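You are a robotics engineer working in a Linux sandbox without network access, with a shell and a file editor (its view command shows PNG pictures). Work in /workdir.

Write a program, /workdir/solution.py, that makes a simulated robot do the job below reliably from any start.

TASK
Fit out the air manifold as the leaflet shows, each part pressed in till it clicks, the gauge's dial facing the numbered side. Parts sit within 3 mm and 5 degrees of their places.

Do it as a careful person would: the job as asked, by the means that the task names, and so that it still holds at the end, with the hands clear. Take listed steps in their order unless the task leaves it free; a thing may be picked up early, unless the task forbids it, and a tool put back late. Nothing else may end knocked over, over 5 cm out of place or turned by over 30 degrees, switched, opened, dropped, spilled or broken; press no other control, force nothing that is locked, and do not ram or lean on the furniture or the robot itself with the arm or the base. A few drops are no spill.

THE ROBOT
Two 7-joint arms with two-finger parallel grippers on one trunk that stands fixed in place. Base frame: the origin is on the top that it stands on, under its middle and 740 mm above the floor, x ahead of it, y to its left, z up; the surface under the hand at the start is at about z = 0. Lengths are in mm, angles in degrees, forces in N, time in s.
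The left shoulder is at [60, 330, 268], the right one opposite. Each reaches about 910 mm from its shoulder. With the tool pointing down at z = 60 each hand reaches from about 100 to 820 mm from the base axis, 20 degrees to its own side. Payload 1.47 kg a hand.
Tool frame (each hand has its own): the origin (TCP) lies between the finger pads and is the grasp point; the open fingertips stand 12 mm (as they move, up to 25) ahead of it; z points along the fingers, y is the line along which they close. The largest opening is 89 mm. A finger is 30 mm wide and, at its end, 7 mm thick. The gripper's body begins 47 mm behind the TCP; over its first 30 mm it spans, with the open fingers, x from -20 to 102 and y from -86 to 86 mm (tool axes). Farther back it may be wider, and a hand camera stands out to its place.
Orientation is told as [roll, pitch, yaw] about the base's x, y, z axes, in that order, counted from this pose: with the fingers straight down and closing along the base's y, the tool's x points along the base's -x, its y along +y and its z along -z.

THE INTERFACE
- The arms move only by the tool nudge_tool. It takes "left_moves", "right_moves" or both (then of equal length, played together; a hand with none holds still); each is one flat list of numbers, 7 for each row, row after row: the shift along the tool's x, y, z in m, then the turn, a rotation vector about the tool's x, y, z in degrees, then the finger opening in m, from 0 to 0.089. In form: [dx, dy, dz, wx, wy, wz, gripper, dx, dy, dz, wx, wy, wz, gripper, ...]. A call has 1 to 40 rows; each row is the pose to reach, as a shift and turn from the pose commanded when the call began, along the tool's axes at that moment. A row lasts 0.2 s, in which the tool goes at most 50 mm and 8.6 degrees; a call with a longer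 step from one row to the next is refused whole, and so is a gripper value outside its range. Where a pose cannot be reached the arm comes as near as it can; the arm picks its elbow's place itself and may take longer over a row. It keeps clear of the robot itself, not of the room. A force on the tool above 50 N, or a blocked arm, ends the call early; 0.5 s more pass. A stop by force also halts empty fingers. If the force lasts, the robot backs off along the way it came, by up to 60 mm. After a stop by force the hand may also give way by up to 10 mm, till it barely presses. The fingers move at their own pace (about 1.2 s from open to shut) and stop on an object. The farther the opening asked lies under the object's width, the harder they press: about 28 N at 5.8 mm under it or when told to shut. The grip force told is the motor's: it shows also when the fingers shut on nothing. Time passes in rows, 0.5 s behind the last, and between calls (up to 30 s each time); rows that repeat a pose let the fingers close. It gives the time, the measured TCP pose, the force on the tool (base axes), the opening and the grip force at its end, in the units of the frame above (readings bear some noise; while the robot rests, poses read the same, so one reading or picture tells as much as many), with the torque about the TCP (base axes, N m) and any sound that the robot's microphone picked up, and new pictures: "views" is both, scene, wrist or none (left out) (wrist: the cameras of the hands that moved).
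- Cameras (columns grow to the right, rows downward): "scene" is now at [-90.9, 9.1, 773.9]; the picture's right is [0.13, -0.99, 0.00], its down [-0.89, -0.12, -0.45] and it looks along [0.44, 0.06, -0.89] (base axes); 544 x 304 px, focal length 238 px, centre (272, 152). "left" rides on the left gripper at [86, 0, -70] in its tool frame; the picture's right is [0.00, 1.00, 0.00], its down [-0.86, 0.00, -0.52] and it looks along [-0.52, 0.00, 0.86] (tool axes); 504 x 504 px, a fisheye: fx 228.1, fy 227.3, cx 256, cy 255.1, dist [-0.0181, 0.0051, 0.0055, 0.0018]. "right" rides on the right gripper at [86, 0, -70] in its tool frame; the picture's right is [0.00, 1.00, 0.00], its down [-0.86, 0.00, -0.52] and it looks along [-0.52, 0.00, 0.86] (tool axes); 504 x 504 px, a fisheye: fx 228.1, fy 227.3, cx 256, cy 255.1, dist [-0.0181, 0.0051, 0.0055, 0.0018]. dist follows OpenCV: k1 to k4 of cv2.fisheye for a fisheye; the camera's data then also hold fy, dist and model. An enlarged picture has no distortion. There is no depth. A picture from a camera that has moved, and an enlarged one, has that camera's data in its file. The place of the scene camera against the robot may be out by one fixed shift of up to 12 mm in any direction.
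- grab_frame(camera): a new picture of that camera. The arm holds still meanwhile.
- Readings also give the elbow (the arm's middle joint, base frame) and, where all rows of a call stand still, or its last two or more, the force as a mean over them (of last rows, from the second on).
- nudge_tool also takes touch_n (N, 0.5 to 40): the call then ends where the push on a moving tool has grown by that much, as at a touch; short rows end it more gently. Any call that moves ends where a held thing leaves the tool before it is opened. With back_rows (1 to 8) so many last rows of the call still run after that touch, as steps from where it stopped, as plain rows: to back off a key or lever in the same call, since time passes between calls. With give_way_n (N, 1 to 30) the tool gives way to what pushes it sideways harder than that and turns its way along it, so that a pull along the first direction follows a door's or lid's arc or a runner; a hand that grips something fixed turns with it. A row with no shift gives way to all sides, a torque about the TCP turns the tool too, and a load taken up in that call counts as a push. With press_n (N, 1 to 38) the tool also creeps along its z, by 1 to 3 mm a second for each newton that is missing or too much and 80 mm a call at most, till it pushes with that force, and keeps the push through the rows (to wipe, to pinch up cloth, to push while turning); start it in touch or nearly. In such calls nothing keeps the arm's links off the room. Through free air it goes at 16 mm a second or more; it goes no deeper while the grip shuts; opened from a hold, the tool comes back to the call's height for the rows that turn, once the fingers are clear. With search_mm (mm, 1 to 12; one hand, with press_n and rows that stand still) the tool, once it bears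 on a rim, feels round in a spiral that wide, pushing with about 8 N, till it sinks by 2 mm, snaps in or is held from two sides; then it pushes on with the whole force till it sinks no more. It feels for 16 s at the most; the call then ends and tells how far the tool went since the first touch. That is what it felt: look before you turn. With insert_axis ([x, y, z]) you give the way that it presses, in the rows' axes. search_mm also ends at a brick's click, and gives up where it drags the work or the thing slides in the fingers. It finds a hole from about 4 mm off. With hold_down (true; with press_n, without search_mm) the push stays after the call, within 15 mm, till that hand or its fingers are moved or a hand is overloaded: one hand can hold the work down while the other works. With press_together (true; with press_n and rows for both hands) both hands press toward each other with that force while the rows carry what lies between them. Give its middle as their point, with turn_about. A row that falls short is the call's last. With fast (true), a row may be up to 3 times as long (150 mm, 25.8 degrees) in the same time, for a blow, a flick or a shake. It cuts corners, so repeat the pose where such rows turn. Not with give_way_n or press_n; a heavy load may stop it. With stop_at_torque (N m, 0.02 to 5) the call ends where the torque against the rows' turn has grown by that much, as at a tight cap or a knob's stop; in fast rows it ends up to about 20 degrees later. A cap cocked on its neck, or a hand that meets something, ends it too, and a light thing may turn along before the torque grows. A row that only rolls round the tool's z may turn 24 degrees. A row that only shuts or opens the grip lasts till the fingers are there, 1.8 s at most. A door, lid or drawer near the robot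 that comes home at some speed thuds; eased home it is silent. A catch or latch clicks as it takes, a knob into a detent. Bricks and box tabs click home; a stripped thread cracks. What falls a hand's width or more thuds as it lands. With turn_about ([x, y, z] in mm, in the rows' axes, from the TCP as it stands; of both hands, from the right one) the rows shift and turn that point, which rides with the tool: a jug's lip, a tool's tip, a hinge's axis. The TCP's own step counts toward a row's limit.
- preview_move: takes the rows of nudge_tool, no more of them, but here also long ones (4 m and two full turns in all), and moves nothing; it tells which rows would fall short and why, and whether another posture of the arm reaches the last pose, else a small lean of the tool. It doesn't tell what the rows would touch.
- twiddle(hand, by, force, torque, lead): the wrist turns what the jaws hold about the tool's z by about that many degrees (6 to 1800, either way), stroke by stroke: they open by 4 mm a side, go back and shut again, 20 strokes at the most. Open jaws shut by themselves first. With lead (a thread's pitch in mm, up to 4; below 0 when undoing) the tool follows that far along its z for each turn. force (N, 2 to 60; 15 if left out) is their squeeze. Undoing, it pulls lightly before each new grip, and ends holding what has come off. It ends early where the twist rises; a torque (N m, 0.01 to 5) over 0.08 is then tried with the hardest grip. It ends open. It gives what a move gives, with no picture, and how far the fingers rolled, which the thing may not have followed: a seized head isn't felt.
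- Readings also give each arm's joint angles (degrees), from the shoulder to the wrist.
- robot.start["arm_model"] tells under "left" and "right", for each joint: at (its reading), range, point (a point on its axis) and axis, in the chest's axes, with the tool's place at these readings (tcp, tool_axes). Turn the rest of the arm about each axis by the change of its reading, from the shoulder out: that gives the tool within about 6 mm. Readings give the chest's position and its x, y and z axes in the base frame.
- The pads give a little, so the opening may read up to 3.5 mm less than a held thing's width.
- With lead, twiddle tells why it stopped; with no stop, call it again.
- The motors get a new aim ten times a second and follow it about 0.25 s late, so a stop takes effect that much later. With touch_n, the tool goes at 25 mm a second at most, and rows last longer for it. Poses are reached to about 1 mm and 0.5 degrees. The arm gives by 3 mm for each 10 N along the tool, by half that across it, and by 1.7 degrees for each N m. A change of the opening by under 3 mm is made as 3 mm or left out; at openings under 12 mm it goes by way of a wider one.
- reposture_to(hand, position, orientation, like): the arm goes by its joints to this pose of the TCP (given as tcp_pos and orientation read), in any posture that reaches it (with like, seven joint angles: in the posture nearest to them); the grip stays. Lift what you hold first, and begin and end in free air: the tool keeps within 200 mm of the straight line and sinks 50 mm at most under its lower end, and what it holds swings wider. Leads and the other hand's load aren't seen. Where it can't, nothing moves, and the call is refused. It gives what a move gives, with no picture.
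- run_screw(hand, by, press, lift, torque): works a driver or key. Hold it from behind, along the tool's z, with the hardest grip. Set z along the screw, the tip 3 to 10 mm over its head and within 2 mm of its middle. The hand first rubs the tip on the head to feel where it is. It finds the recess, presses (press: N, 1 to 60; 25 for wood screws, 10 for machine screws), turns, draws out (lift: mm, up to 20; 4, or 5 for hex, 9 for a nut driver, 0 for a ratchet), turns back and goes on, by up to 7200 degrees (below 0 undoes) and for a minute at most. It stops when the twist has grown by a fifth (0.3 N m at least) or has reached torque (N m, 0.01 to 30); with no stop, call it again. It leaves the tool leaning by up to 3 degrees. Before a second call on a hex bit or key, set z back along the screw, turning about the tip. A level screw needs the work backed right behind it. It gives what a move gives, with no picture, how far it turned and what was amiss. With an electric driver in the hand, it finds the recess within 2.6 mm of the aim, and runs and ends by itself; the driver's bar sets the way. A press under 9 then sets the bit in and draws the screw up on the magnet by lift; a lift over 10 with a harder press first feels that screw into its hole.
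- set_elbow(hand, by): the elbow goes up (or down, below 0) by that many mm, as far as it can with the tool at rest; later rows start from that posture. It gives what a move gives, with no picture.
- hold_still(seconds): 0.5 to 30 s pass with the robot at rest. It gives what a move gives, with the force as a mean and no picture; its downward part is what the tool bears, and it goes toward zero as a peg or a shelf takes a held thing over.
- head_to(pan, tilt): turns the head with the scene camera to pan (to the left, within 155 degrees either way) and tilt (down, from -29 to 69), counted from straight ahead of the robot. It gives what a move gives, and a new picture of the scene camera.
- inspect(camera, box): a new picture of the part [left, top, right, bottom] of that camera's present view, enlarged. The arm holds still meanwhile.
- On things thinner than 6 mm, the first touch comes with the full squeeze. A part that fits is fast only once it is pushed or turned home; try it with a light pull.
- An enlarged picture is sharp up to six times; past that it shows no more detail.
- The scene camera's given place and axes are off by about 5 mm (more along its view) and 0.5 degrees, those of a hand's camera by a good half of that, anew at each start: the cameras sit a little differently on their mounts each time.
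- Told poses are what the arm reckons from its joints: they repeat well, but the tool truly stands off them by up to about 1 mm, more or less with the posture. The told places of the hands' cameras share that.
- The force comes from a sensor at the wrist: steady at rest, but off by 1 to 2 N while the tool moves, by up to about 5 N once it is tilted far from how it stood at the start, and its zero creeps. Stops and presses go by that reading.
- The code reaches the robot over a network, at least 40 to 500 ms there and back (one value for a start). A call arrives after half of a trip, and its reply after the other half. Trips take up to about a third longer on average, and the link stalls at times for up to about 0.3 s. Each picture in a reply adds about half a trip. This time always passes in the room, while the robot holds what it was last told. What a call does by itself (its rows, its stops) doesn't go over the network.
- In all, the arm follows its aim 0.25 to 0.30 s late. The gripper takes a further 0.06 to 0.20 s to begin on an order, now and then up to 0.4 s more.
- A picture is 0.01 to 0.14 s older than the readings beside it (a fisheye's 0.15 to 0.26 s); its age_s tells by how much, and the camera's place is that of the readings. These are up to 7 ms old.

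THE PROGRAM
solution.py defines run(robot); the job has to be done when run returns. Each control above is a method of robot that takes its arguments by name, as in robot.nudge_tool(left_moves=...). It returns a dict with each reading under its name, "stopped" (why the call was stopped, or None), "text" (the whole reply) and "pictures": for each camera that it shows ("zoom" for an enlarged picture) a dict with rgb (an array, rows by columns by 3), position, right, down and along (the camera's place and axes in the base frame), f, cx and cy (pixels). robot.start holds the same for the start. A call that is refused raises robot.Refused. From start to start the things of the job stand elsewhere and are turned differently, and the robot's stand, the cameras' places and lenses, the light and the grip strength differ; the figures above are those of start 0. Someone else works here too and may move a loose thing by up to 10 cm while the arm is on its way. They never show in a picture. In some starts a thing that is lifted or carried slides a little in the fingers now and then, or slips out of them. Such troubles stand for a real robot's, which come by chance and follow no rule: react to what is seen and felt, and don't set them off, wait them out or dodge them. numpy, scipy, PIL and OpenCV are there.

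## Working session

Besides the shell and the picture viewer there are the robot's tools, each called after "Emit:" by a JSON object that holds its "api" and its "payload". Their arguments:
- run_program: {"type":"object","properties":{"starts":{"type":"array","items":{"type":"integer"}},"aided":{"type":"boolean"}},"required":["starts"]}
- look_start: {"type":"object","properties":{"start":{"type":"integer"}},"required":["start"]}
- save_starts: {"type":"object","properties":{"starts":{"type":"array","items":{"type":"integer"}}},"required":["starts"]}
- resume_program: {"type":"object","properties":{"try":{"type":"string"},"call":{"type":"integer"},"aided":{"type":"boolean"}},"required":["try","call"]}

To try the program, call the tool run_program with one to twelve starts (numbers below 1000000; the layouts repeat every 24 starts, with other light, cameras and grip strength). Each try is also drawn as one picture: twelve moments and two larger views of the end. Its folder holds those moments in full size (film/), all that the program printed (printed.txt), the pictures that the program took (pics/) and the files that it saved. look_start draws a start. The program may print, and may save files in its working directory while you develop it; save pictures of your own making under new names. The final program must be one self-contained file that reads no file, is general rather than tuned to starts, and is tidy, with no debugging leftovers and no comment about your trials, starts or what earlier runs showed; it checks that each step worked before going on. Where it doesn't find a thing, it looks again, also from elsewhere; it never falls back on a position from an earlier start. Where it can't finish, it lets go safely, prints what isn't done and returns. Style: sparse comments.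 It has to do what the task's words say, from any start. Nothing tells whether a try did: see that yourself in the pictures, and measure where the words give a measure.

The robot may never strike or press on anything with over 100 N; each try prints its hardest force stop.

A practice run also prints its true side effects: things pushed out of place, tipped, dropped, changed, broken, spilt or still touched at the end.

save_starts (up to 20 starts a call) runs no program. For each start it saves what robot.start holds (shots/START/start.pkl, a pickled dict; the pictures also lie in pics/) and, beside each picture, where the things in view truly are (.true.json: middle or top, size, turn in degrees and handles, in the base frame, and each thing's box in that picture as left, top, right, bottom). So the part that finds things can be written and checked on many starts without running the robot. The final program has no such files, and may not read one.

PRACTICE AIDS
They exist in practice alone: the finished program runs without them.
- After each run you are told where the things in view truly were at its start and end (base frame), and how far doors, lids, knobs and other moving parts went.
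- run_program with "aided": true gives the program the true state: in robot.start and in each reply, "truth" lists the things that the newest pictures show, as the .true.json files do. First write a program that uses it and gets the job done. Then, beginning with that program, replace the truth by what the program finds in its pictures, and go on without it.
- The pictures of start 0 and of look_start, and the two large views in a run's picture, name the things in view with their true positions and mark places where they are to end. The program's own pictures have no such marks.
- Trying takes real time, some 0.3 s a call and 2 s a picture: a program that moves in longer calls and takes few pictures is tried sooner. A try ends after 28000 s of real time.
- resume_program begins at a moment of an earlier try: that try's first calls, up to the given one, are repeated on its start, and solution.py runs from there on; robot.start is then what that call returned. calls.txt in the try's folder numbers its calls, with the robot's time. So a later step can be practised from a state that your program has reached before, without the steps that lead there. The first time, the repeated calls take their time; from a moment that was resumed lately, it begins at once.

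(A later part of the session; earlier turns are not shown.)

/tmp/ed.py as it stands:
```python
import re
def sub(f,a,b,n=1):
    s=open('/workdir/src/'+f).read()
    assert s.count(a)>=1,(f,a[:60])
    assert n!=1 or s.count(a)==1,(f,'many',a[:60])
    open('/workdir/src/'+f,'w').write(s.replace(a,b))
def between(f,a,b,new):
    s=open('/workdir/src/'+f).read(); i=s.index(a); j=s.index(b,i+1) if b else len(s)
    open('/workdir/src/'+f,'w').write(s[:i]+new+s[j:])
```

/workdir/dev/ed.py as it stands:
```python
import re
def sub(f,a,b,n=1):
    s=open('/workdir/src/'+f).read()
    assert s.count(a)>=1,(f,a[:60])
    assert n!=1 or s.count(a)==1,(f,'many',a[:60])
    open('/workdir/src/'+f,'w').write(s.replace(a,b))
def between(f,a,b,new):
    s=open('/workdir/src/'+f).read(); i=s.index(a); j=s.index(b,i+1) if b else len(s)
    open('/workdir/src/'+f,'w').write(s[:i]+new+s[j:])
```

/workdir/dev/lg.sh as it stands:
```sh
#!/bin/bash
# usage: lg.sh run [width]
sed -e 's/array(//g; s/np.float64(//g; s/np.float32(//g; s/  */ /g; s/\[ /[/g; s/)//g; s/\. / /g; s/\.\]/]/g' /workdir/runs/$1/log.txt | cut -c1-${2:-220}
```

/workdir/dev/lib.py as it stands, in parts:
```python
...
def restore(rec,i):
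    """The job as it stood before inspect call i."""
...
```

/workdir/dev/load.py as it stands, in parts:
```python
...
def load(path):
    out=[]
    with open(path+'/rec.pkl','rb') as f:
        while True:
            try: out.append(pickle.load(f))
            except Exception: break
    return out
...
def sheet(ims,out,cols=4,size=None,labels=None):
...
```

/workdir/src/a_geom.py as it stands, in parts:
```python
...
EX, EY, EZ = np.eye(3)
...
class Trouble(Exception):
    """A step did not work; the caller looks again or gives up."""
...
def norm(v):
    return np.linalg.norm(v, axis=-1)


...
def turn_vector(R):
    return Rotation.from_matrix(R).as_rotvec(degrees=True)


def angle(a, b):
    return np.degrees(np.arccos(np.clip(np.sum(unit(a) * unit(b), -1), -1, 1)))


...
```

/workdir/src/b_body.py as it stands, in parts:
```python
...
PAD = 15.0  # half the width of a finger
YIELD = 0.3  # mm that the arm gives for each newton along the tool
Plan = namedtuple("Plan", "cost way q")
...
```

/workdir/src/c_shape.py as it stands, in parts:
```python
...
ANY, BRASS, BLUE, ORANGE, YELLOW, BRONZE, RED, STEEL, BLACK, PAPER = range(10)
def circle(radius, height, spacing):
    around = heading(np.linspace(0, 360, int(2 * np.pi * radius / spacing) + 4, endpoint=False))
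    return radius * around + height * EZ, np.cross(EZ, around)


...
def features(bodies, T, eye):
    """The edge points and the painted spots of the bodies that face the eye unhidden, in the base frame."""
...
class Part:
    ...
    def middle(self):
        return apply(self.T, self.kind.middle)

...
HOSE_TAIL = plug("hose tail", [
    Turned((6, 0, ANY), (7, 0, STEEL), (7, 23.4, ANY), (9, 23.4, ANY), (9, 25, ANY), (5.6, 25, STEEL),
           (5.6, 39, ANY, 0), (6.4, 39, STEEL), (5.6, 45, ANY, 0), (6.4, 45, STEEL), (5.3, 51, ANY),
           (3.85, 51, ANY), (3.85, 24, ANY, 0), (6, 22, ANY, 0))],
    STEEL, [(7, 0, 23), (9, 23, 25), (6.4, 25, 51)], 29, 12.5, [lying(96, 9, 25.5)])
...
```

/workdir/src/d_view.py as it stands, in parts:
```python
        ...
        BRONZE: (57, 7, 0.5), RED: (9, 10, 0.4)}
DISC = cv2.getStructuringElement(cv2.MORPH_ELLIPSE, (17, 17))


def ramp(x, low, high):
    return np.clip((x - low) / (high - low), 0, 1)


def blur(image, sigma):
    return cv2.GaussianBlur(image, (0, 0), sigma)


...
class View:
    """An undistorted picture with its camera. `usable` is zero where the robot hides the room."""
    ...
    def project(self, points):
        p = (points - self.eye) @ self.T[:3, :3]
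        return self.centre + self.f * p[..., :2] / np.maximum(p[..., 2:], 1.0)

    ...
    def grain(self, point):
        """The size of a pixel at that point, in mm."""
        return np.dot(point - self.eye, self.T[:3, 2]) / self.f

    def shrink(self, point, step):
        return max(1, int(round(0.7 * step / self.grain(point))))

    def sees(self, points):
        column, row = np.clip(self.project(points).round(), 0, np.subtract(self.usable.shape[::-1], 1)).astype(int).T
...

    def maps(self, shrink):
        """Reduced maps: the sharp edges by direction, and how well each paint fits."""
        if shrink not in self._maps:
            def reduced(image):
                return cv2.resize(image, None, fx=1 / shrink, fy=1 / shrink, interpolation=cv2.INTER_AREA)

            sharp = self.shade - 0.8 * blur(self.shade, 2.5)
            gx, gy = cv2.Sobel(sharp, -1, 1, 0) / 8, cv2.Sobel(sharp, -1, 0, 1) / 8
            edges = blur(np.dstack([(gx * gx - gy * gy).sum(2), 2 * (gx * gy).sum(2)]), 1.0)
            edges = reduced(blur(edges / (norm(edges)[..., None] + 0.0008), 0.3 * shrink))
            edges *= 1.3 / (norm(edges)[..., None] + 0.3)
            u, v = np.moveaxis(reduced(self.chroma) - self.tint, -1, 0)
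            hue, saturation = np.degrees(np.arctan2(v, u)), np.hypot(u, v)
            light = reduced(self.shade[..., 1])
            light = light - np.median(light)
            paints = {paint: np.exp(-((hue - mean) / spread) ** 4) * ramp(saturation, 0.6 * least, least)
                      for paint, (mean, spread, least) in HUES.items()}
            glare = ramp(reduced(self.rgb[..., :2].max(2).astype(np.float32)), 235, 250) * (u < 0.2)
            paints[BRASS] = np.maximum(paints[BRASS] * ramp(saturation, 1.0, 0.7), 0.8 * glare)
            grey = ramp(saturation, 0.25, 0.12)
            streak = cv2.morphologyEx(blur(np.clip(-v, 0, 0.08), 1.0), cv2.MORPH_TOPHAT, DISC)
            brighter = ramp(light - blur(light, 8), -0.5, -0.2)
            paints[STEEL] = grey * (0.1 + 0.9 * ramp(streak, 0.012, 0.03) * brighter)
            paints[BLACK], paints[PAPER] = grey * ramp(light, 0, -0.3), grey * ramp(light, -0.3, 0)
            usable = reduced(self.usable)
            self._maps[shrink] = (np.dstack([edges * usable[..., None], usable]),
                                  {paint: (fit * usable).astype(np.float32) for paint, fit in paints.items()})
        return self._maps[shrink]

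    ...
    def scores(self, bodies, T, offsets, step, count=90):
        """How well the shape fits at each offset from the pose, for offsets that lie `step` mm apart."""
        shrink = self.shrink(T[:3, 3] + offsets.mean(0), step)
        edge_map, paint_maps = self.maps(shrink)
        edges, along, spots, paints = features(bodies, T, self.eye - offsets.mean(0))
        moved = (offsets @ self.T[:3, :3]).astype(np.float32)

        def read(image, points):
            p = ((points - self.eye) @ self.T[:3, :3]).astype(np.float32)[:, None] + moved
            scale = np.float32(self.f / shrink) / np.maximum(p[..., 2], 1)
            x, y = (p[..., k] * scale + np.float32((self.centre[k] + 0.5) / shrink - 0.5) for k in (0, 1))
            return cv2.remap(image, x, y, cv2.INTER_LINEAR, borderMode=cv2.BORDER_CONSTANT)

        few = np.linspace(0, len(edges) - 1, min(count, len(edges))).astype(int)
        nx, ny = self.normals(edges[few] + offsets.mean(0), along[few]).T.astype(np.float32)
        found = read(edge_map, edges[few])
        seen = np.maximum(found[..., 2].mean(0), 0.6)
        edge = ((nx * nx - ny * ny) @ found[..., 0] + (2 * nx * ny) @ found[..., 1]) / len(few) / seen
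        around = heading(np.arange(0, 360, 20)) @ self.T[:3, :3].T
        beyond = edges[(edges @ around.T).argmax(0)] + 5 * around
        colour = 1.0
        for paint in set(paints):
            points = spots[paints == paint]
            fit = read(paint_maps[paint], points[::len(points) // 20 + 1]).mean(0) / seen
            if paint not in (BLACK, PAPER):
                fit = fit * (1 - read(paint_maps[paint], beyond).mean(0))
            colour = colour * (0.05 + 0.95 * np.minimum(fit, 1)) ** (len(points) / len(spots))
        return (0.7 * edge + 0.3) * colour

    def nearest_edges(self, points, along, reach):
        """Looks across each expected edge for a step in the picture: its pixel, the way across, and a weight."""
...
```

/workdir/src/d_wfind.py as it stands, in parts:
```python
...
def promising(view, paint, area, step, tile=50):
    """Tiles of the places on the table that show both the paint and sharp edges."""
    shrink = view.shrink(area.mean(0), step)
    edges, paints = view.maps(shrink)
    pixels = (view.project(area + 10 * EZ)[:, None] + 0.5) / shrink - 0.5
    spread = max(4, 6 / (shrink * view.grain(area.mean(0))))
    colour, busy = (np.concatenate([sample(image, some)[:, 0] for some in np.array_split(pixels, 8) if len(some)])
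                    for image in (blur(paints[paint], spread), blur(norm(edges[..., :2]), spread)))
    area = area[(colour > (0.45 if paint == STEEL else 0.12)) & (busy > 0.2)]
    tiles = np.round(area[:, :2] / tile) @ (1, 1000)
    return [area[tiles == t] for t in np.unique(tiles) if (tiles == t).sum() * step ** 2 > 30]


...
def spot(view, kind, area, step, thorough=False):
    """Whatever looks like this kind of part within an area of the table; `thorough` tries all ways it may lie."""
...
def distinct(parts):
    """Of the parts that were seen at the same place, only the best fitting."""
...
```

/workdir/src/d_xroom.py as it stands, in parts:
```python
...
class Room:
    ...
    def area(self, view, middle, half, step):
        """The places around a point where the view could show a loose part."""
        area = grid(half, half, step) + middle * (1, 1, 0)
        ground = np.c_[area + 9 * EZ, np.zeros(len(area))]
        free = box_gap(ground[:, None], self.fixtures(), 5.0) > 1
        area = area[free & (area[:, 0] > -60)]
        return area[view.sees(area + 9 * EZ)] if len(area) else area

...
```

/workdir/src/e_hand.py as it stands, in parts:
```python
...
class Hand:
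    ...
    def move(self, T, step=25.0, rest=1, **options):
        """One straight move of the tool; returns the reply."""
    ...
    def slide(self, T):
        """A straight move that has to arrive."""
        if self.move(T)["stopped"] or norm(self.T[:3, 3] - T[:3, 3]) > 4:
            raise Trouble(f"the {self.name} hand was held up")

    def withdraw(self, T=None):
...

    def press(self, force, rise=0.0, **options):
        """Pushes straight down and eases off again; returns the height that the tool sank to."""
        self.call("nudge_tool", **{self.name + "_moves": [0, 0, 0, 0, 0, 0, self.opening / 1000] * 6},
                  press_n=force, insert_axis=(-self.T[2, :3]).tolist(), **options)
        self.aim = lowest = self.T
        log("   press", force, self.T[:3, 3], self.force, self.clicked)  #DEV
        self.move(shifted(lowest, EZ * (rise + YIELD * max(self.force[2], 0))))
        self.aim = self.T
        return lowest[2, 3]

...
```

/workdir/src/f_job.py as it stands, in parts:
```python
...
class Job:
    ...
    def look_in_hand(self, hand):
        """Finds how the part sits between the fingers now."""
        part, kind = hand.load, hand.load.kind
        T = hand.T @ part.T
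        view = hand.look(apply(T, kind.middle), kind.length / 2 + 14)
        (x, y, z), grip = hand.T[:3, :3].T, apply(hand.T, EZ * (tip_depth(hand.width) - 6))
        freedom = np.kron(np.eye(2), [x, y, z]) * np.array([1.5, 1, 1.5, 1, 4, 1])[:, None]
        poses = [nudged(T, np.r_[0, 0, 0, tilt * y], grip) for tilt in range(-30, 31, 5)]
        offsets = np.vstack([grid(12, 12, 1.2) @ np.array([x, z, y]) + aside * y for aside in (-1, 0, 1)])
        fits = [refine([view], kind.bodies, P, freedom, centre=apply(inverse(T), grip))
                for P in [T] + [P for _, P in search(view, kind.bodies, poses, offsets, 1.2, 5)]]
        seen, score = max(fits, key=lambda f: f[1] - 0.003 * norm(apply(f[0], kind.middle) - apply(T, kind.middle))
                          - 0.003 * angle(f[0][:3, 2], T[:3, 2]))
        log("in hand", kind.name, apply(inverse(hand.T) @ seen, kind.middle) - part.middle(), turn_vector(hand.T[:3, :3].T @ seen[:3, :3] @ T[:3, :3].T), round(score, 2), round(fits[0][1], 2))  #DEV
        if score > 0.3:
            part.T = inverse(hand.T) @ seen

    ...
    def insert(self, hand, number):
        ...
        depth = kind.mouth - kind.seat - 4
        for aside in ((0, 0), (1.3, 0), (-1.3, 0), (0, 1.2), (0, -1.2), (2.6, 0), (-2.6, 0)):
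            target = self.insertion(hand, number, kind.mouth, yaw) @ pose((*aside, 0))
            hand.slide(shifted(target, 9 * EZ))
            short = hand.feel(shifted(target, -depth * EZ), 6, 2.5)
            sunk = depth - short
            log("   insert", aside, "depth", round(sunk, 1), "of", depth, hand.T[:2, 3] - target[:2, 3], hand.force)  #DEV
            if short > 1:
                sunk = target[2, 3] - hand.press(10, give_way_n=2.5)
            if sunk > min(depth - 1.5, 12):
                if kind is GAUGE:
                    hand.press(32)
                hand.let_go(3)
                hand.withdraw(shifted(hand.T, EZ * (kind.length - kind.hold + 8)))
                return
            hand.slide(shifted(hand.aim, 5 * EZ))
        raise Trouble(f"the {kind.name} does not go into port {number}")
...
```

```bash
cd /workdir && dev/lg.sh 018_start8 170 | grep -v "^calib [lr][ei]" | head -90; echo; dev/lg.sh 018_start0 170 | grep -v "^calib [lr][ei]" | head -60
```

```text
SHORT 23 preview_move ['left hand would fall short: row 6, 7, 8, 9, 10 (row 6: joint 1, 2, 7 at its end (1 is at the shoulde']
calib rms 0.278770727832115 [316.6 77.9 0 ] -91.0638582069157
cards [([595., -503., 85], 188.0, ([609., 97., 86], 218.0, ([658., 687., 84], 214.0]
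survey [('blue ', 425.0, -48.0, 0.72, ('blue ', 154.0, 184.0, 0.68, ('blue ', 125.0, -69.0, 0.67, ('large', 415.0, 27.0, 0.67, ('small', 438.0, 287.0, 0.65, ('gauge', 167
prepared 191 176.2 66
== large cartridge 1 191 176.2 66
examine large cartridge [('large', [414.5, 26.6, 11.1], 0.93, 0.73, 1]
grasp right head 2.0 38.1 -1.7
second [414.3 26.5 10.7] [-0.1 -0.1 -0.4] 0.7 0.1
 down -0.0782043038475448 [0.2 0.1 -0.1] [0 0 -0.1]
 take large cartridge 28.1 27.9 [0.2 0 0 ]
port 1 [0.2 0.4 0.4] -0.01 0.84
in hand large cartridge [-0.4 1.2 -0.7] [-128.4 -126 0.5] 0.74 0.71
 insert (0, 0 depth 10.6 of 10 [0.3 -0.1] [-0.1 -0.1 -0.6]
 top [0.1 0.5 1.5] [0.1 -0.2 0.9] False
 press 34 [318.6 159.5 71.4] [-5.8 -19 34.9] True
HOME large cartridge 1 True 0.3 [0.4 1.1]
TROUBLE the right hand was held up
examine large cartridge [('large', [162.8, 7.7, 9.6], 0.77, 0.63, 1]
grasp right head 2.0 38.1 0.8
second [162.8 7.7 10.4] [0 -0.1 0.7] 0.66 0.0
 down -0.015086371698410988 [-0.3 -0 -0 ] [0 0.5 -0.1]
 take large cartridge 28.1 27.9 [0 0.3 0.2]
port 1 [-0.1 -0.4 -0.3] -0.02 0.79
in hand large cartridge [-1.1 0.5 -0.6] [-128.7 -125.8 0 ] 0.71 0.6
 insert (0, 0 depth -8.6 of 10 [0.6 -0.7] [-0.1 -0.1 0.3]
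 press 10 [318 154.8 84.7] [0.6 -0.1 7.8] False
 insert (1.3, 0 depth -8.7 of 10 [0.2 0.1] [-0.1 -0.2 0.2]
 press 10 [317.9 156.7 84.7] [0.1 -1.4 9.5] False
 insert (-1.3, 0 depth -8.7 of 10 [0.4 -0.1] [-0.4 -0.1 0.7]
 press 10 [318.1 153.5 84.7] [0.5 -0.4 8.1] False
 insert (0, 1.2 depth -8.6 of 10 [-0.6 1.2] [0 -0.1 0.4]
 press 10 [318.2 156 84.8] [-0.9 -1.2 8.3] False
 insert (0, -1.2 depth -8.6 of 10 [0 0.3] [0.2 -0.1 0 ]
 press 10 [316.8 155.3 84.6] [0.4 -0.6 7.8] False
 insert (2.6, 0 depth -8.4 of 10 [0.2 -0.3] [0.1 0.4 0.4]
 press 10 [317.7 157.5 84.4] [0.4 -0.6 8 ] False
 insert (-2.6, 0 depth -8.7 of 10 [0.8 0.3] [0.2 -0.1 0.1]
 press 10 [318.1 152.4 84.8] [-0.5 -0.6 8.4] False
TROUBLE the large cartridge does not go into port 1
in hand large cartridge [0.6 0 -0.5] [-128.2 -126.2 -0.3] 0.71 0.7
examine large cartridge [('large', [401.6, 63.7, 10.9], 0.92, 0.69, 0]
grasp right head 3.8 38.1 0.7
second [401.6 63.5 10.4] [-0.1 -0.2 -0.5] 0.68 0.1
 down -0.26469010406941595 [-0.2 0.4 -0.3] [-0.2 0.3 -0.5]
 take large cartridge 28.1 27.9 [-0.2 0.3 -0.2]
port 1 [0.2 0.2 -0.3] 0.03 0.8
in hand large cartridge [-0.4 0.8 -0.7] [128.3 125.9 0.4] 0.74 0.73
 insert (0, 0 depth -8.6 of 10 [-0.2 -0.2] [0.5 0 -0.3]
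 press 10 [317.2 158 84.6] [0.7 -1 9.1] False
 insert (1.3, 0 depth -8.7 of 10 [-0.4 0.6] [-0.2 0.2 -0.1]
 press 10 [316.9 160 84.7] [0.2 0.1 7.7] False
 insert (-1.3, 0 depth -8.4 of 10 [0.3 0.3] [0 0.1 0 ]
 press 10 [317.8 157.1 84.5] [-0.8 -0.7 8.1] False
 insert (0, 1.2 depth -8.5 of 10 [0.3 0.1] [0.2 -0.2 0.2]
 press 10 [319.1 158.7 84.5] [0.2 -1.2 9.4] False
TROUBLE the right hand was held up
in hand large cartridge [-0.2 -0.4 -0.4] [128.4 125.7 -0.1] 0.74 0.74
Traceback (most recent call last:
 File "solution.py", line 1856, in run
 log('==',kind.name,n,round(time.time(-t,rec.last['time'],rec.n; job.fit(kind,n
 ~~~~~~~^^^^^^^^
 File "solution.py", line 1802, in fit
 raise trouble or Trouble(f"no hold on the {kind.name} would do"
<run_path>.Trouble: no hold on the large cartridge would do

end 477 414.8 197

posture off 7 [-10.6 -0.2 10.9 0.1 -0.6 -0.1 0.6] [88.5 2.3 -30.2 113 1.3 65.1 57.8]
calib rms 0.4696181900250457 [325.7 75.2 0 ] -90.19398420111592
cards [([592., -508., 84], 193.0, ([613., 50., 85], 219.0, ([662., 688., 84], 216.0]
survey [('blue ', 104.0, -57.0, 0.73, ('blue ', 395.0, -38.0, 0.73, ('blue ', 250.0, -249.0, 0.72, ('orang', 167.0, 87.0, 0.67, ('large', 539.0, 312.0, 0.67, ('large', 43
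prepared 200 189.6 64
== large cartridge 1 200 189.6 64
examine large cartridge [('large', [538.8, 311.7, 9.6], 0.98, 0.72, 0]
grasp left move 18.1 38.1 17.1
second [538.9 311.9 10.5] [0.1 0.1 0.9] 0.62 0.5
 down 0.46139525040821605 [-0.1 0.2 0.5] [-0.4 -0.1 -0.5]
 take large cartridge 28.1 28.1 [-0.4 -0.2 -0.5]
in hand large cartridge [-0.2 0.8 -0.9] [-83.4 -144.9 11 ] 0.76 0.76
examine large cartridge [('large', [162 , -45.2, 9.1], 0.78, 0.65, 1]
grasp left head 3.8 38.1 0.1
second [162 -45.2 11.8] [0.1 0.1 2.7] 0.65 0.2
 down 0.1509314454429538 [-0.3 0.2 0.2] [-0.1 -0.3 -0.1]
 take large cartridge 28.1 28.1 [0 -0.2 -0.1]
port 1 [-0.5 0.8 0.6] 0.03 0.81
in hand large cartridge [-0.2 0.3 2.5] [-127.4 -126.8 1 ] 0.72 0.41
 insert (0, 0 depth 1.7 of 10 [-0 -0.4] [-0.4 -0.2 -0.6]
 press 10 [325.3 155.5 67.6] [-1.7 -0.8 7.3] False
 top [-0.4 0.6 1.6] [0.1 0 0.5] False
 press 34 [325.5 156.5 71.6] [-10.9 9.1 32.9] True
HOME large cartridge 1 True 0.5 [-1 0.7]
== blue collet 1 316 287.8 109
examine blue collet [('blue ', [103.5, -56.1, 10.4], 0.72, 0.84, 3]
grasp left move 17.7 33.5 14.1
second [103.4 -56.3 8.3] [-0.1 -0 -2.1] 0.67 1.1
 down -0.059899417264367635 [-0.1 0 -0.1] [0.6 0.1 0.6]
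 take blue collet 23.5 23.5 [0.6 0.3 0.5]
in hand blue collet [-0.6 -0.4 0.2] [178.5 -0.3 -22 ] 0.76 0.75
examine blue collet [('blue ', [150.9, 1.4, 10.1], 0.73, 0.84, 3]
grasp left head 0.0 33.5 -3.6
second [150.8 1.6 8.1] [0.1 0.3 -2 ] 0.61 1.8
 down 0.2961318667977882 [-0.3 0.4 0.3] [-0.1 0.2 -0.1]
 take blue collet 23.5 23.5 [0 0.1 0.2]
port 1 [-0.2 -0.8 0 ] -0.03 0.76
in hand blue collet [-0.2 -0.2 -0.4] [-126.5 126.9 -1.9] 0.74 0.74
 insert (0, 0 depth 5.4 of 5 [-0.1 -0.1] [0 -1.1 0.1]
 top [0.3 -0.5 2 ] [-0.2 -0.1 0.9] False
 press 34 [326 154.8 79.7] [-11.1 6.7 31.8] True
HOME blue collet 1 True 0.6 [-0.2 0.6]
== hose tail 1 407 372.2 152
examine hose tail [('hose ', [265.9, -51.1, 30 ], 0.4, 0.28, 1]
examine hose tail [('hose ', [265.9, -51.1, 30 ], 0.4, 0.28, 1]
TROUBLE the hose tail is not where it was seen
examine hose tail [('hose ', [443.8, -10.6, 29.9], 0.37, 0.24, 0]
examine hose tail [('hose ', [443.8, -10.6, 29.9], 0.37, 0.24, 0]
TROUBLE the hose tail is not where it was seen
examine hose tail []
examine hose tail []
TROUBLE the hose tail is not where it was seen
examine hose tail [('hose ', [354.5, -15.1, 30.2], 0.54, 0.2, 1, ('hose ', [353.6, 24.8, 9 ], 0.21, 0.19, 96]
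examine hose tail [('hose ', [354.5, -15.1, 30.2], 0.54, 0.2, 1, ('hose ', [354.7, 32.3, 30 ], 0.41, 0.19, 1, ('hose ', [357.1, 0.9, 24.9], 0.23, 0.18, 96]
TROUBLE the hose tail is not where it was seen
examine hose tail [('hose ', [443.8, -17.5, 9.9], 0.22, 0.49, 92, ('hose ', [441.8, -9.2, 30.4], 0.4, 0.24, 1]
examine hose tail [('hose ', [443.8, -17.5, 9.9], 0.22, 0.49, 92, ('hose ', [441.8, -9.2, 30.4], 0.4, 0.24, 1]
TROUBLE the hose tail is not where it was seen
examine hose tail [('hose ', [355.8, -20.2, 30.1], 0.56, 0.24, 2]
examine hose tail [('hose ', [355.8, -20.2, 30.1], 0.54, 0.24, 2, ('hose ', [356.4, -1.1, 8.7], 0.27, 0.29, 91, ('hose ', [356.1, -2.4, 25.2], 0.21, 0.21, 97]
```

```bash
cd /workdir && cat > dev/calls.py <<'E'
exec(open('/workdir/dev/lib.py').read())
rec=load('runs/'+sys.argv[1]); np.set_printoptions(precision=1)
for i in range(int(sys.argv[2]),min(len(rec),int(sys.argv[3])+1)):
    n,k,r,_=rec[i]
    if isinstance(r,str): print(i,n,'REFUSED',r[:100]); continue
    h=k.get('hand') or ('left' if 'left_moves' in k else 'right' if 'right_moves' in k else None)
    if not h or h+'_tcp_pos' not in r: print(i,n); continue
    rows=np.array(k.get(h+'_moves',[0]*7)).reshape(-1,7)
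    extra=[l[:130] for l in r['text'].split('\n') if not l.startswith(('left','right','time','chest','head '))]
    print(i,n[:5],h[0],len(rows),rows[-1]*[1000,1000,1000,1,1,1,1000],*[f'{a}={b}' for a,b in k.items() if a.endswith('_n')],'->',np.array(r[h+'_tcp_pos']),np.array(r[h+'_orientation']),np.array(r[h+'_force']),r[h+'_grip_width'],*extra)
E
python3 dev/calls.py 018_start8 80 90 | sed 's/  */ /g'; cat > /tmp/t.py <<'E'
exec(open('/workdir/dev/lib.py').read())
rec=load('runs/018_start0')
ims=[]
for i in [i for i in range(152,len(rec)) if rec[i][0]=='inspect'][:2]:
    job,hand,v=restore(rec,i); print(i,hand.name,hand.tint,View(rec[i][2]['pictures']['zoom']).tint,[(p.middle(),p.score) for p in job.room.loose if p.kind is HOSE_TAIL])
    sh=v.shrink(np.array([300,0,0]),1.2); e,p=v.maps(sh); print(sh)
    ims+=[v.rgb,cv2.resize(p[STEEL]*255,(504,504)),cv2.resize(np.clip(128-(v.chroma-v.tint)[...,1]*1000,0,255),(504,504))]
sheet(ims,'/tmp/a.png',3,size=0.75)
E
python3 /tmp/t.py
```

```text
80 inspect
81 inspect
82 nudge r 3 [ 0.9 -0.9 35.7 0.3 -0. 0. 21.1] -> [316.5 155.2 84.5] [ 0. -0.2 -91.2] [ 0.1 0.4 -0.8] 27.9
83 nudge r 9 [ 0.1 0.1 19. 0. 0. 0. 21.1] touch_n=6 -> [317.4 154.7 65.7] [ -0.5 -0.2 -91.1] [-0.1 -0.1 -0.6] 27.9
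84 nudge r 3 [ 0. 0. 0. 0. 0. 0. 34.9] -> [317.5 154.7 65.8] [ -0.5 -0.3 -91.1] [-0.1 0.1 0. ] 35.1
85 nudge r 2 [ -0.1 0.3 -16.3 0.2 -0.1 0. 34.9] -> [317.6 154.5 82.2] [ -0.4 -0.2 -91.1] [ 0.3 0. -0.3] 35.1
86 nudge r 4 [0. 0. 0. 0. 0. 0. 0.] -> [317.6 154.5 82.1] [ -0.5 -0.2 -91.1] [ 0. -0.1 -0.2] 0.0
87 nudge r 2 [ 3.6 0.7 3.5 -0.5 0.3 -0. 0. ] -> [318.6 158.7 79. ] [ 0. -0.3 -91.2] [ 0. 0.1 -0.3] 0.0
88 nudge r 5 [ 0. 0. 12. 0. 0. 0. 0.] touch_n=4 -> [318.3 158.8 72.6] [ 0. -0.2 -91.1] [ 0.1 -0.2 0.9] 0.0 stopped in row 5 (right hand): the force on the tool changed by as much as was asked; the commanded pose now lies on the row's lin
89 nudge r 6 [0. 0. 0. 0. 0. 0. 0.] press_n=34 -> [318.6 159.5 71.4] [ 0.2 -0.4 -90.9] [ -5.8 -19. 34.9] 0.0 heard: snap
90 nudge r 2 [ -0.1 0. -13.5 0. 0. 0. 0. ] -> [318.6 159.4 71.5] [ 0.1 -0.2 -91.1] [-1.1 -3.9 6.2] 0.0
154 left [0.06 0.13] [0.08 0.09] [(array([260.83, -51.24,   8.75]), np.float64(0.39945580598159885)), (array([443.77, -18.2 ,   8.64]), np.float64(0.3886679338280249)), (array([296.8 , 149.81,   8.78]), np.float64(0.3404777749153326)), (array([357.25,  -3.2 ,   9.22]), np.float64(0.33819240950239393)), (array([439.16,   0.49,  29.86]), np.float64(0.3203188322409089)), (array([358.31, -26.  ,  30.13]), np.float64(0.3068206858965096)), (array([296.69,  -0.08,   9.24]), np.float64(0.30314945009955685)), (array([355.81, 154.26,   8.78]), np.float64(0.2975765609140822)), (array([357.1 , 127.61,  29.79]), np.float64(0.2873807887235026)), (array([360.03,  22.95,  30.12]), np.float64(0.2868366001772511)), (array([ 224.38, -164.67,   30.17]), np.float64(0.2848555208234023)), (array([277.52, -60.59,  30.11]), np.float64(0.27266210951172304)), (array([358.55,  -5.69,  30.01]), np.float64(0.2562974130276971)), (array([285.33, 468.45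,   9.01]), np.float64(0.25008126741073045)), (array([234.44,   6.42,   9.26]), np.float64(0.23619851612537618)), (array([265.62, -44.49,  30.01]), np.float64(0.23576446560154266)), (array([213.59, 452.62,   8.99]), np.float64(0.2220498139162788)), (array([ 222.63, -176.25,    8.98]), np.float64(0.21947427501213676)), (array([225.17,  -5.87,   9.04]), np.float64(0.21527797706960405)), (array([281.25, 450.56,  29.98]), np.float64(0.2119515410881509)), (array([ 380.22, -187.8 ,   30.  ]), np.float64(0.2109982907949064)), (array([209.38,   3.27,   8.94]), np.float64(0.20454681920338572)), (array([197.02, 468.52,   9.05]), np.float64(0.20283204102167335)), (array([221.67, -89.19,   8.57]), np.float64(0.20259065506073565)), (array([442.81, -20.61,  29.95]), np.float64(0.20110786778113035)), (array([258.37, -56.05,  30.  ]), np.float64(0.20067873619623608)), (array([366.56, -89.61,   8.75]), np.float64(0.195666952333556)), (array([223.77, 155.07,   9.11]), np.float64(0.1892768864397033)), (array([217.83, 323.2 ,   8.96]), np.float64(0.1890240111175304)), (array([ 208.13, -170.71,    8.9 ]), np.float64(0.18836689600541187)), (array([357.62,  60.31,  30.06]), np.float64(0.18560193056477062)), (array([357.85,  75.48,  29.96]), np.float64(0.18513674503673555)), (array([338.47, 163.4 ,   8.86]), np.float64(0.18470211642770132)), (array([265.63, 472.29,   8.71]), np.float64(0.18437136078152075)), (array([400.07, 448.85,  29.94]), np.float64(0.1829623062419296)), (array([337.99,  35.08,   9.7 ]), np.float64(0.1821834817034148)), (array([237.05, -38.28,  29.94]), np.float64(0.18153385186066814)), (array([338.34, 123.45,   9.08]), np.float64(0.17859641644168212)), (array([236.76, -52.3 ,  29.97]), np.float64(0.17557659363078243)), (array([446.28, -47.51,  30.11]), np.float64(0.1727794393944476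)), (array([357.28,  97.16,  30.01]), np.float64(0.17221232763656188)), (array([308.17, 161.82,   8.88]), np.float64(0.1716974455175952)), (array([ 369.25, -173.32,    9.  ]), np.float64(0.17166250807064082)), (array([364.27, -79.85,   9.03]), np.float64(0.17050976723226677)), (array([478.61, 463.8 ,   8.82]), np.float64(0.16702149921771467)), (array([286.67, -66.02,   8.95]), np.float64(0.16639657793882243)), (array([308.05,  34.62,   9.07]), np.float64(0.16171154429960968)), (array([340.95,   1.59,   8.9 ]), np.float64(0.16161605250749825)), (array([380.86, -79.62,  30.05]), np.float64(0.15937638555139044)), (array([338.66,  72.18,   8.93]), np.float64(0.1589564131713614)), (array([214.17, 519.53,   9.07]), np.float64(0.1555956134618852)), (array([209.97, 461.68,   9.21]), np.float64(0.15546534162562772)), (array([480.81, 488.41,  29.93]), np.float64(0.1536428923904496)), (array([308.01, 117.56,   8.86]), np.float64(0.1508126158515724)), (array([206.73, -90.17,   9.08]), np.float64(0.15037292211991554)), (array([ 377.16, -101.87,   30.15]), np.float64(0.14951402076918385)), (array([290.03, 175.17,  30.04]), np.float64(0.1486440133756371)), (array([ 204.86, -103.32,   29.99]), np.float64(0.14638783272218117)), (array([ 206.01, -172.01,   29.99]), np.float64(0.1425892360264106)), (array([241.42, 140.57,   9.  ]), np.float64(0.1422555070375923)), (array([ 366.41, -178.78,   29.99]), np.float64(0.13682636818049274)), (array([ 233.  , -186.25,   30.02]), np.float64(0.13315931848145313)), (array([221.45, -72.98,   9.03]), np.float64(0.1330817387875558)), (array([ 380.23, -165.81,   30.  ]), np.float64(0.1315396031251391)), (array([287.1 , -29.76,  30.16]), np.float64(0.1286536952659835)), (array([ 204.84, -155.19,   30.03]), np.float64(0.12626578056188198)), (array([487.79,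 504.05,   9.02]), np.float64(0.12310004508738999)), (array([379.97, -91.97,   9.05]), np.float64(0.12212563398673601)), (array([204.86, -78.94,  30.02]), np.float64(0.12192781205416248)), (array([286.89, -80.59,  29.99]), np.float64(0.11829442057056842)), (array([285.71, -10.78,  30.01]), np.float64(0.1116497247370111)), (array([134.54, 450.38,  29.95]), np.float64(0.11019795724226496)), (array([304.21, 186.9 ,  29.93]), np.float64(0.10452157175857583)), (array([305.84,  78.72,   9.01]), np.float64(0.10379407774521483)), (array([290.27,  38.34,  30.04]), np.float64(0.10306661662256819)), (array([231.01, 336.81,  29.96]), np.float64(0.10239576405637667)), (array([289.78,  75.35,  29.97]), np.float64(0.09833448123712829)), (array([300.77, -72.96,   8.99]), np.float64(0.09669842903330773)), (array([373.73, -89.12,  30.02]), np.float64(0.08083569792269489)), (array([234.19, 148.93,  30.06]), np.float64(0.07822352386061798)), (array([210.35, -88.8 ,  29.98]), np.float64(0.061420580917948824)), (array([315.2 , -80.34,   8.99]), np.float64(0.05611500726461898))]
3
156 left [0.06 0.13] [0.07 0.14] [(array([443.77, -18.2 ,   8.64]), np.float64(0.3886679338280249)), (array([296.8 , 149.81,   8.78]), np.float64(0.3404777749153326)), (array([357.25,  -3.2 ,   9.22]), np.float64(0.33819240950239393)), (array([439.16,   0.49,  29.86]), np.float64(0.3203188322409089)), (array([358.31, -26.  ,  30.13]), np.float64(0.3068206858965096)), (array([296.69,  -0.08,   9.24]), np.float64(0.30314945009955685)), (array([355.81, 154.26,   8.78]), np.float64(0.2975765609140822)), (array([357.1 , 127.61,  29.79]), np.float64(0.2873807887235026)), (array([360.03,  22.95,  30.12]), np.float64(0.2868366001772511)), (array([ 224.38, -164.67,   30.17]), np.float64(0.2848555208234023)), (array([277.52, -60.59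,  30.11]), np.float64(0.27266210951172304)), (array([358.55,  -5.69,  30.01]), np.float64(0.2562974130276971)), (array([285.33, 468.45,   9.01]), np.float64(0.25008126741073045)), (array([234.44,   6.42,   9.26]), np.float64(0.23619851612537618)), (array([265.62, -44.49,  30.01]), np.float64(0.23576446560154266)), (array([213.59, 452.62,   8.99]), np.float64(0.2220498139162788)), (array([ 222.63, -176.25,    8.98]), np.float64(0.21947427501213676)), (array([225.17,  -5.87,   9.04]), np.float64(0.21527797706960405)), (array([281.25, 450.56,  29.98]), np.float64(0.2119515410881509)), (array([ 380.22, -187.8 ,   30.  ]), np.float64(0.2109982907949064)), (array([209.38,   3.27,   8.94]), np.float64(0.20454681920338572)), (array([197.02, 468.52,   9.05]), np.float64(0.20283204102167335)), (array([221.67, -89.19,   8.57]), np.float64(0.20259065506073565)), (array([442.81, -20.61,  29.95]), np.float64(0.20110786778113035)), (array([258.37, -56.05,  30.  ]), np.float64(0.20067873619623608)), (array([366.56, -89.61,   8.75]), np.float64(0.195666952333556)), (array([223.77, 155.07,   9.11]), np.float64(0.1892768864397033)), (array([217.83, 323.2 ,   8.96]), np.float64(0.1890240111175304)), (array([ 208.13, -170.71,    8.9 ]), np.float64(0.18836689600541187)), (array([357.62,  60.31,  30.06]), np.float64(0.18560193056477062)), (array([357.85,  75.48,  29.96]), np.float64(0.18513674503673555)), (array([338.47, 163.4 ,   8.86]), np.float64(0.18470211642770132)), (array([265.63, 472.29,   8.71]), np.float64(0.18437136078152075)), (array([400.07, 448.85,  29.94]), np.float64(0.1829623062419296)), (array([337.99,  35.08,   9.7 ]), np.float64(0.1821834817034148)), (array([237.05, -38.28,  29.94]), np.float64(0.18153385186066814)), (array([338.34, 123.45,   9.08]), np.float64(0.17859641644168212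)), (array([236.76, -52.3 ,  29.97]), np.float64(0.17557659363078243)), (array([446.28, -47.51,  30.11]), np.float64(0.1727794393944476)), (array([357.28,  97.16,  30.01]), np.float64(0.17221232763656188)), (array([308.17, 161.82,   8.88]), np.float64(0.1716974455175952)), (array([ 369.25, -173.32,    9.  ]), np.float64(0.17166250807064082)), (array([364.27, -79.85,   9.03]), np.float64(0.17050976723226677)), (array([478.61, 463.8 ,   8.82]), np.float64(0.16702149921771467)), (array([286.67, -66.02,   8.95]), np.float64(0.16639657793882243)), (array([308.05,  34.62,   9.07]), np.float64(0.16171154429960968)), (array([340.95,   1.59,   8.9 ]), np.float64(0.16161605250749825)), (array([380.86, -79.62,  30.05]), np.float64(0.15937638555139044)), (array([338.66,  72.18,   8.93]), np.float64(0.1589564131713614)), (array([214.17, 519.53,   9.07]), np.float64(0.1555956134618852)), (array([209.97, 461.68,   9.21]), np.float64(0.15546534162562772)), (array([480.81, 488.41,  29.93]), np.float64(0.1536428923904496)), (array([308.01, 117.56,   8.86]), np.float64(0.1508126158515724)), (array([206.73, -90.17,   9.08]), np.float64(0.15037292211991554)), (array([ 377.16, -101.87,   30.15]), np.float64(0.14951402076918385)), (array([290.03, 175.17,  30.04]), np.float64(0.1486440133756371)), (array([ 204.86, -103.32,   29.99]), np.float64(0.14638783272218117)), (array([ 206.01, -172.01,   29.99]), np.float64(0.1425892360264106)), (array([241.42, 140.57,   9.  ]), np.float64(0.1422555070375923)), (array([ 366.41, -178.78,   29.99]), np.float64(0.13682636818049274)), (array([ 233.  , -186.25,   30.02]), np.float64(0.13315931848145313)), (array([221.45, -72.98,   9.03]), np.float64(0.1330817387875558)), (array([ 380.23, -165.81,   30.  ]), np.float64(0.1315396031251391)), (array([287.1 , -29.76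,  30.16]), np.float64(0.1286536952659835)), (array([ 204.84, -155.19,   30.03]), np.float64(0.12626578056188198)), (array([487.79, 504.05,   9.02]), np.float64(0.12310004508738999)), (array([379.97, -91.97,   9.05]), np.float64(0.12212563398673601)), (array([204.86, -78.94,  30.02]), np.float64(0.12192781205416248)), (array([286.89, -80.59,  29.99]), np.float64(0.11829442057056842)), (array([285.71, -10.78,  30.01]), np.float64(0.1116497247370111)), (array([134.54, 450.38,  29.95]), np.float64(0.11019795724226496)), (array([304.21, 186.9 ,  29.93]), np.float64(0.10452157175857583)), (array([305.84,  78.72,   9.01]), np.float64(0.10379407774521483)), (array([290.27,  38.34,  30.04]), np.float64(0.10306661662256819)), (array([231.01, 336.81,  29.96]), np.float64(0.10239576405637667)), (array([289.78,  75.35,  29.97]), np.float64(0.09833448123712829)), (array([300.77, -72.96,   8.99]), np.float64(0.09669842903330773)), (array([373.73, -89.12,  30.02]), np.float64(0.08083569792269489)), (array([234.19, 148.93,  30.06]), np.float64(0.07822352386061798)), (array([210.35, -88.8 ,  29.98]), np.float64(0.061420580917948824)), (array([315.2 , -80.34,   8.99]), np.float64(0.05611500726461898))]
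3
```

View /tmp/a.png

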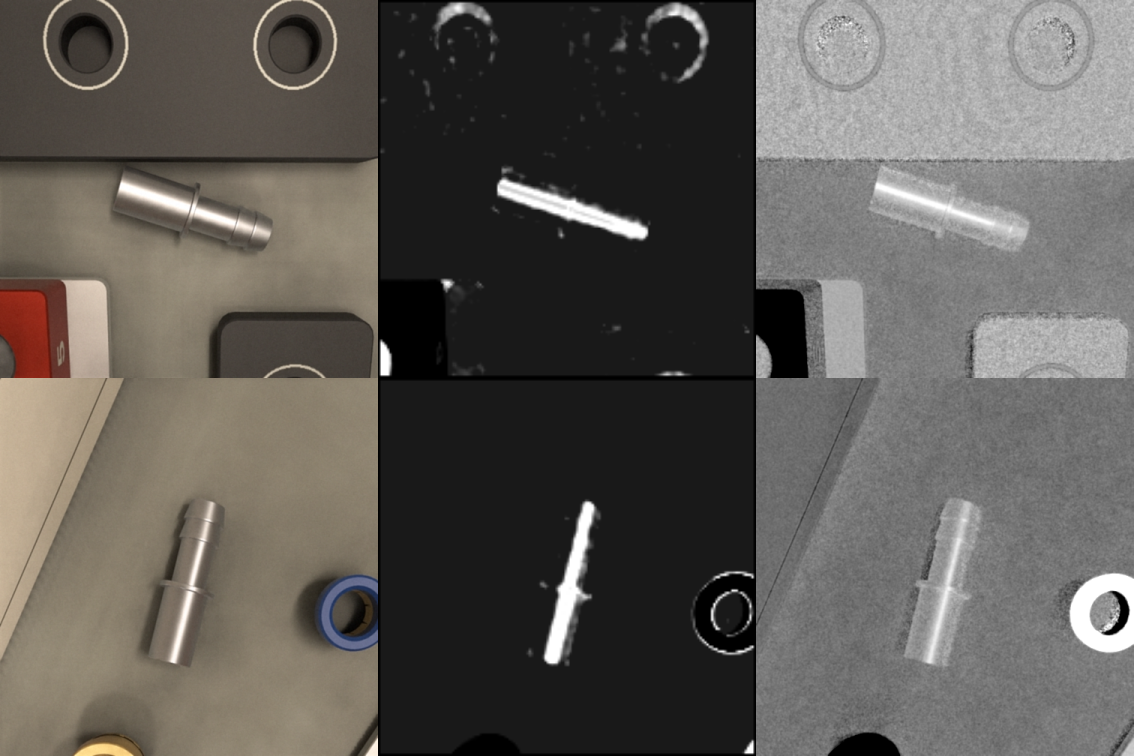

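```bash
cd /workdir && cat > /tmp/t.py <<'E'
exec(open('/workdir/dev/ed.py').read())
sub('d_view.py','DISC = cv2.getStructuringElement(cv2.MORPH_ELLIPSE, (17, 17))\n','')
sub('d_view.py','''    def shrink(self, point, step):
        return max(1, int(round(0.7 * step / self.grain(point))))

''','')
sub('d_view.py','''    def maps(self, shrink):
        """Reduced maps: the sharp edges by direction, and how well each paint fits."""
''','''    def maps(self, point, step):
        """Maps shrunk to suit a search in steps of so many mm: the sharp edges, and how well each paint fits."""
        shrink = max(1, int(round(0.7 * step / self.grain(point))))
''')
sub('d_view.py','''            streak = cv2.morphologyEx(blur(np.clip(-v, 0, 0.08), 1.0), cv2.MORPH_TOPHAT, DISC)
            brighter = ramp(light - blur(light, 8), -0.5, -0.2)
''','''            span = int(13 / (shrink * self.grain(point)))
            disc = cv2.getStructuringElement(cv2.MORPH_ELLIPSE, (2 * span + 1, 2 * span + 1))
            streak = cv2.morphologyEx(blur(np.clip(-v, 0, 0.08), 1.0), cv2.MORPH_TOPHAT, disc)
            brighter = ramp(light - blur(light, span + 1), -0.5, -0.2)
''')
sub('d_view.py','''            self._maps[shrink] = (np.dstack''','''            self._maps[shrink] = (shrink, np.dstack''')
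sub('d_view.py','''        shrink = self.shrink(T[:3, 3] + offsets.mean(0), step)
        edge_map, paint_maps = self.maps(shrink)
''','''        shrink, edge_map, paint_maps = self.maps(T[:3, 3] + offsets.mean(0), step)
''')
sub('d_wfind.py','''    shrink = view.shrink(area.mean(0), step)
    edges, paints = view.maps(shrink)
''','''    shrink, edges, paints = view.maps(area.mean(0), step)
''')
sub('d_xroom.py','ground = np.c_[area + 9 * EZ, np.zeros(len(area))]','ground = np.c_[area + 3 * EZ, np.zeros(len(area))]')
sub('b_body.py','YIELD = 0.3  # mm that the arm gives for each newton along the tool','YIELD = 0.5  # the most that the arm gives along the tool, in mm for each newton')
sub('e_hand.py','def press(self, force, rise=0.0, **options):','def press(self, force, rise=0.0):')
sub('e_hand.py','press_n=force, insert_axis=(-self.T[2, :3]).tolist(), **options)','press_n=force, give_way_n=3, insert_axis=(-self.T[2, :3]).tolist())')
sub('f_job.py','hand.press(10, give_way_n=2.5)','hand.press(10)')
sub('e_hand.py','''        if self.move(T)["stopped"] or norm(self.T[:3, 3] - T[:3, 3]) > 4:
            raise Trouble(f"the {self.name} hand was held up")
''','''        for _ in range(2):
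            stopped = self.move(T)["stopped"]
            if not stopped and norm(self.T[:3, 3] - T[:3, 3]) < 2.5:
                return
            if stopped or norm(self.force) > 8:
                break
        raise Trouble(f"the {self.name} hand was held up")
''')
sub('f_job.py','turn_vector(hand.T[:3, :3].T @ seen[:3, :3] @ T[:3, :3].T)','turn_vector(seen[:3, :3] @ T[:3, :3].T) @ hand.T[:3, :3]')
E
python3 /tmp/t.py; cat > /tmp/t.py <<'E'
exec(open('/workdir/dev/lib.py').read())
rec=load('runs/018_start0')
ims=[]
def show(v,k,T,crop=130,zoom=2):
    f=features(k.bodies,T,v.eye); px,ac,m=v.nearest_edges(f.edges,f.along,0.8)
    c=v.project(f.edges.mean(0)); o=np.round(c-crop); im=cv2.getRectSubPix(v.rgb,(2*crop,2*crop),tuple(o+crop-0.5))
    im=cv2.resize(im,None,fx=zoom,fy=zoom,interpolation=cv2.INTER_CUBIC)
    for u,s in zip(v.project(f.edges),m):
        cv2.circle(im,tuple(np.round(((u-o+0.5)*zoom-0.5)*8).astype(int)),10,(int(255*(1-s)),int(255*s),0),-1,cv2.LINE_AA,3)
    return im
for i,pl in ((154,(260,-50,0)),(156,(443,-18,0))):
    job,hand,v=restore(rec,i)
    ps=distinct(spot(v,HOSE_TAIL,job.room.area(v,np.array(pl,float),30,1.2),1.2)); print([(p.middle(),round(p.coarse,2),round(p.fine,2),angle(p.T[:3,2],EZ).round()) for p in ps[:3]])
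    ims.append(show(v,HOSE_TAIL,ps[0].T))
sheet(ims,'/tmp/a.png',2)
E
python3 /tmp/t.py
```

```text
[(array([260.05, -48.85,   9.53]), 0.54, 0.57, np.float64(96.0)), (array([267.26, -49.71,  29.81]), 0.39, 0.3, np.float64(1.0)), (array([254.46, -46.92,  29.89]), 0.43, 0.25, np.float64(1.0))]
[(array([443.56, -17.47,   9.47]), 0.45, 0.48, np.float64(96.0)), (array([444.18,  -7.79,  29.68]), 0.46, 0.24, np.float64(1.0)), (array([447.96, -32.07,  29.64]), 0.42, 0.21, np.float64(1.0))]
```

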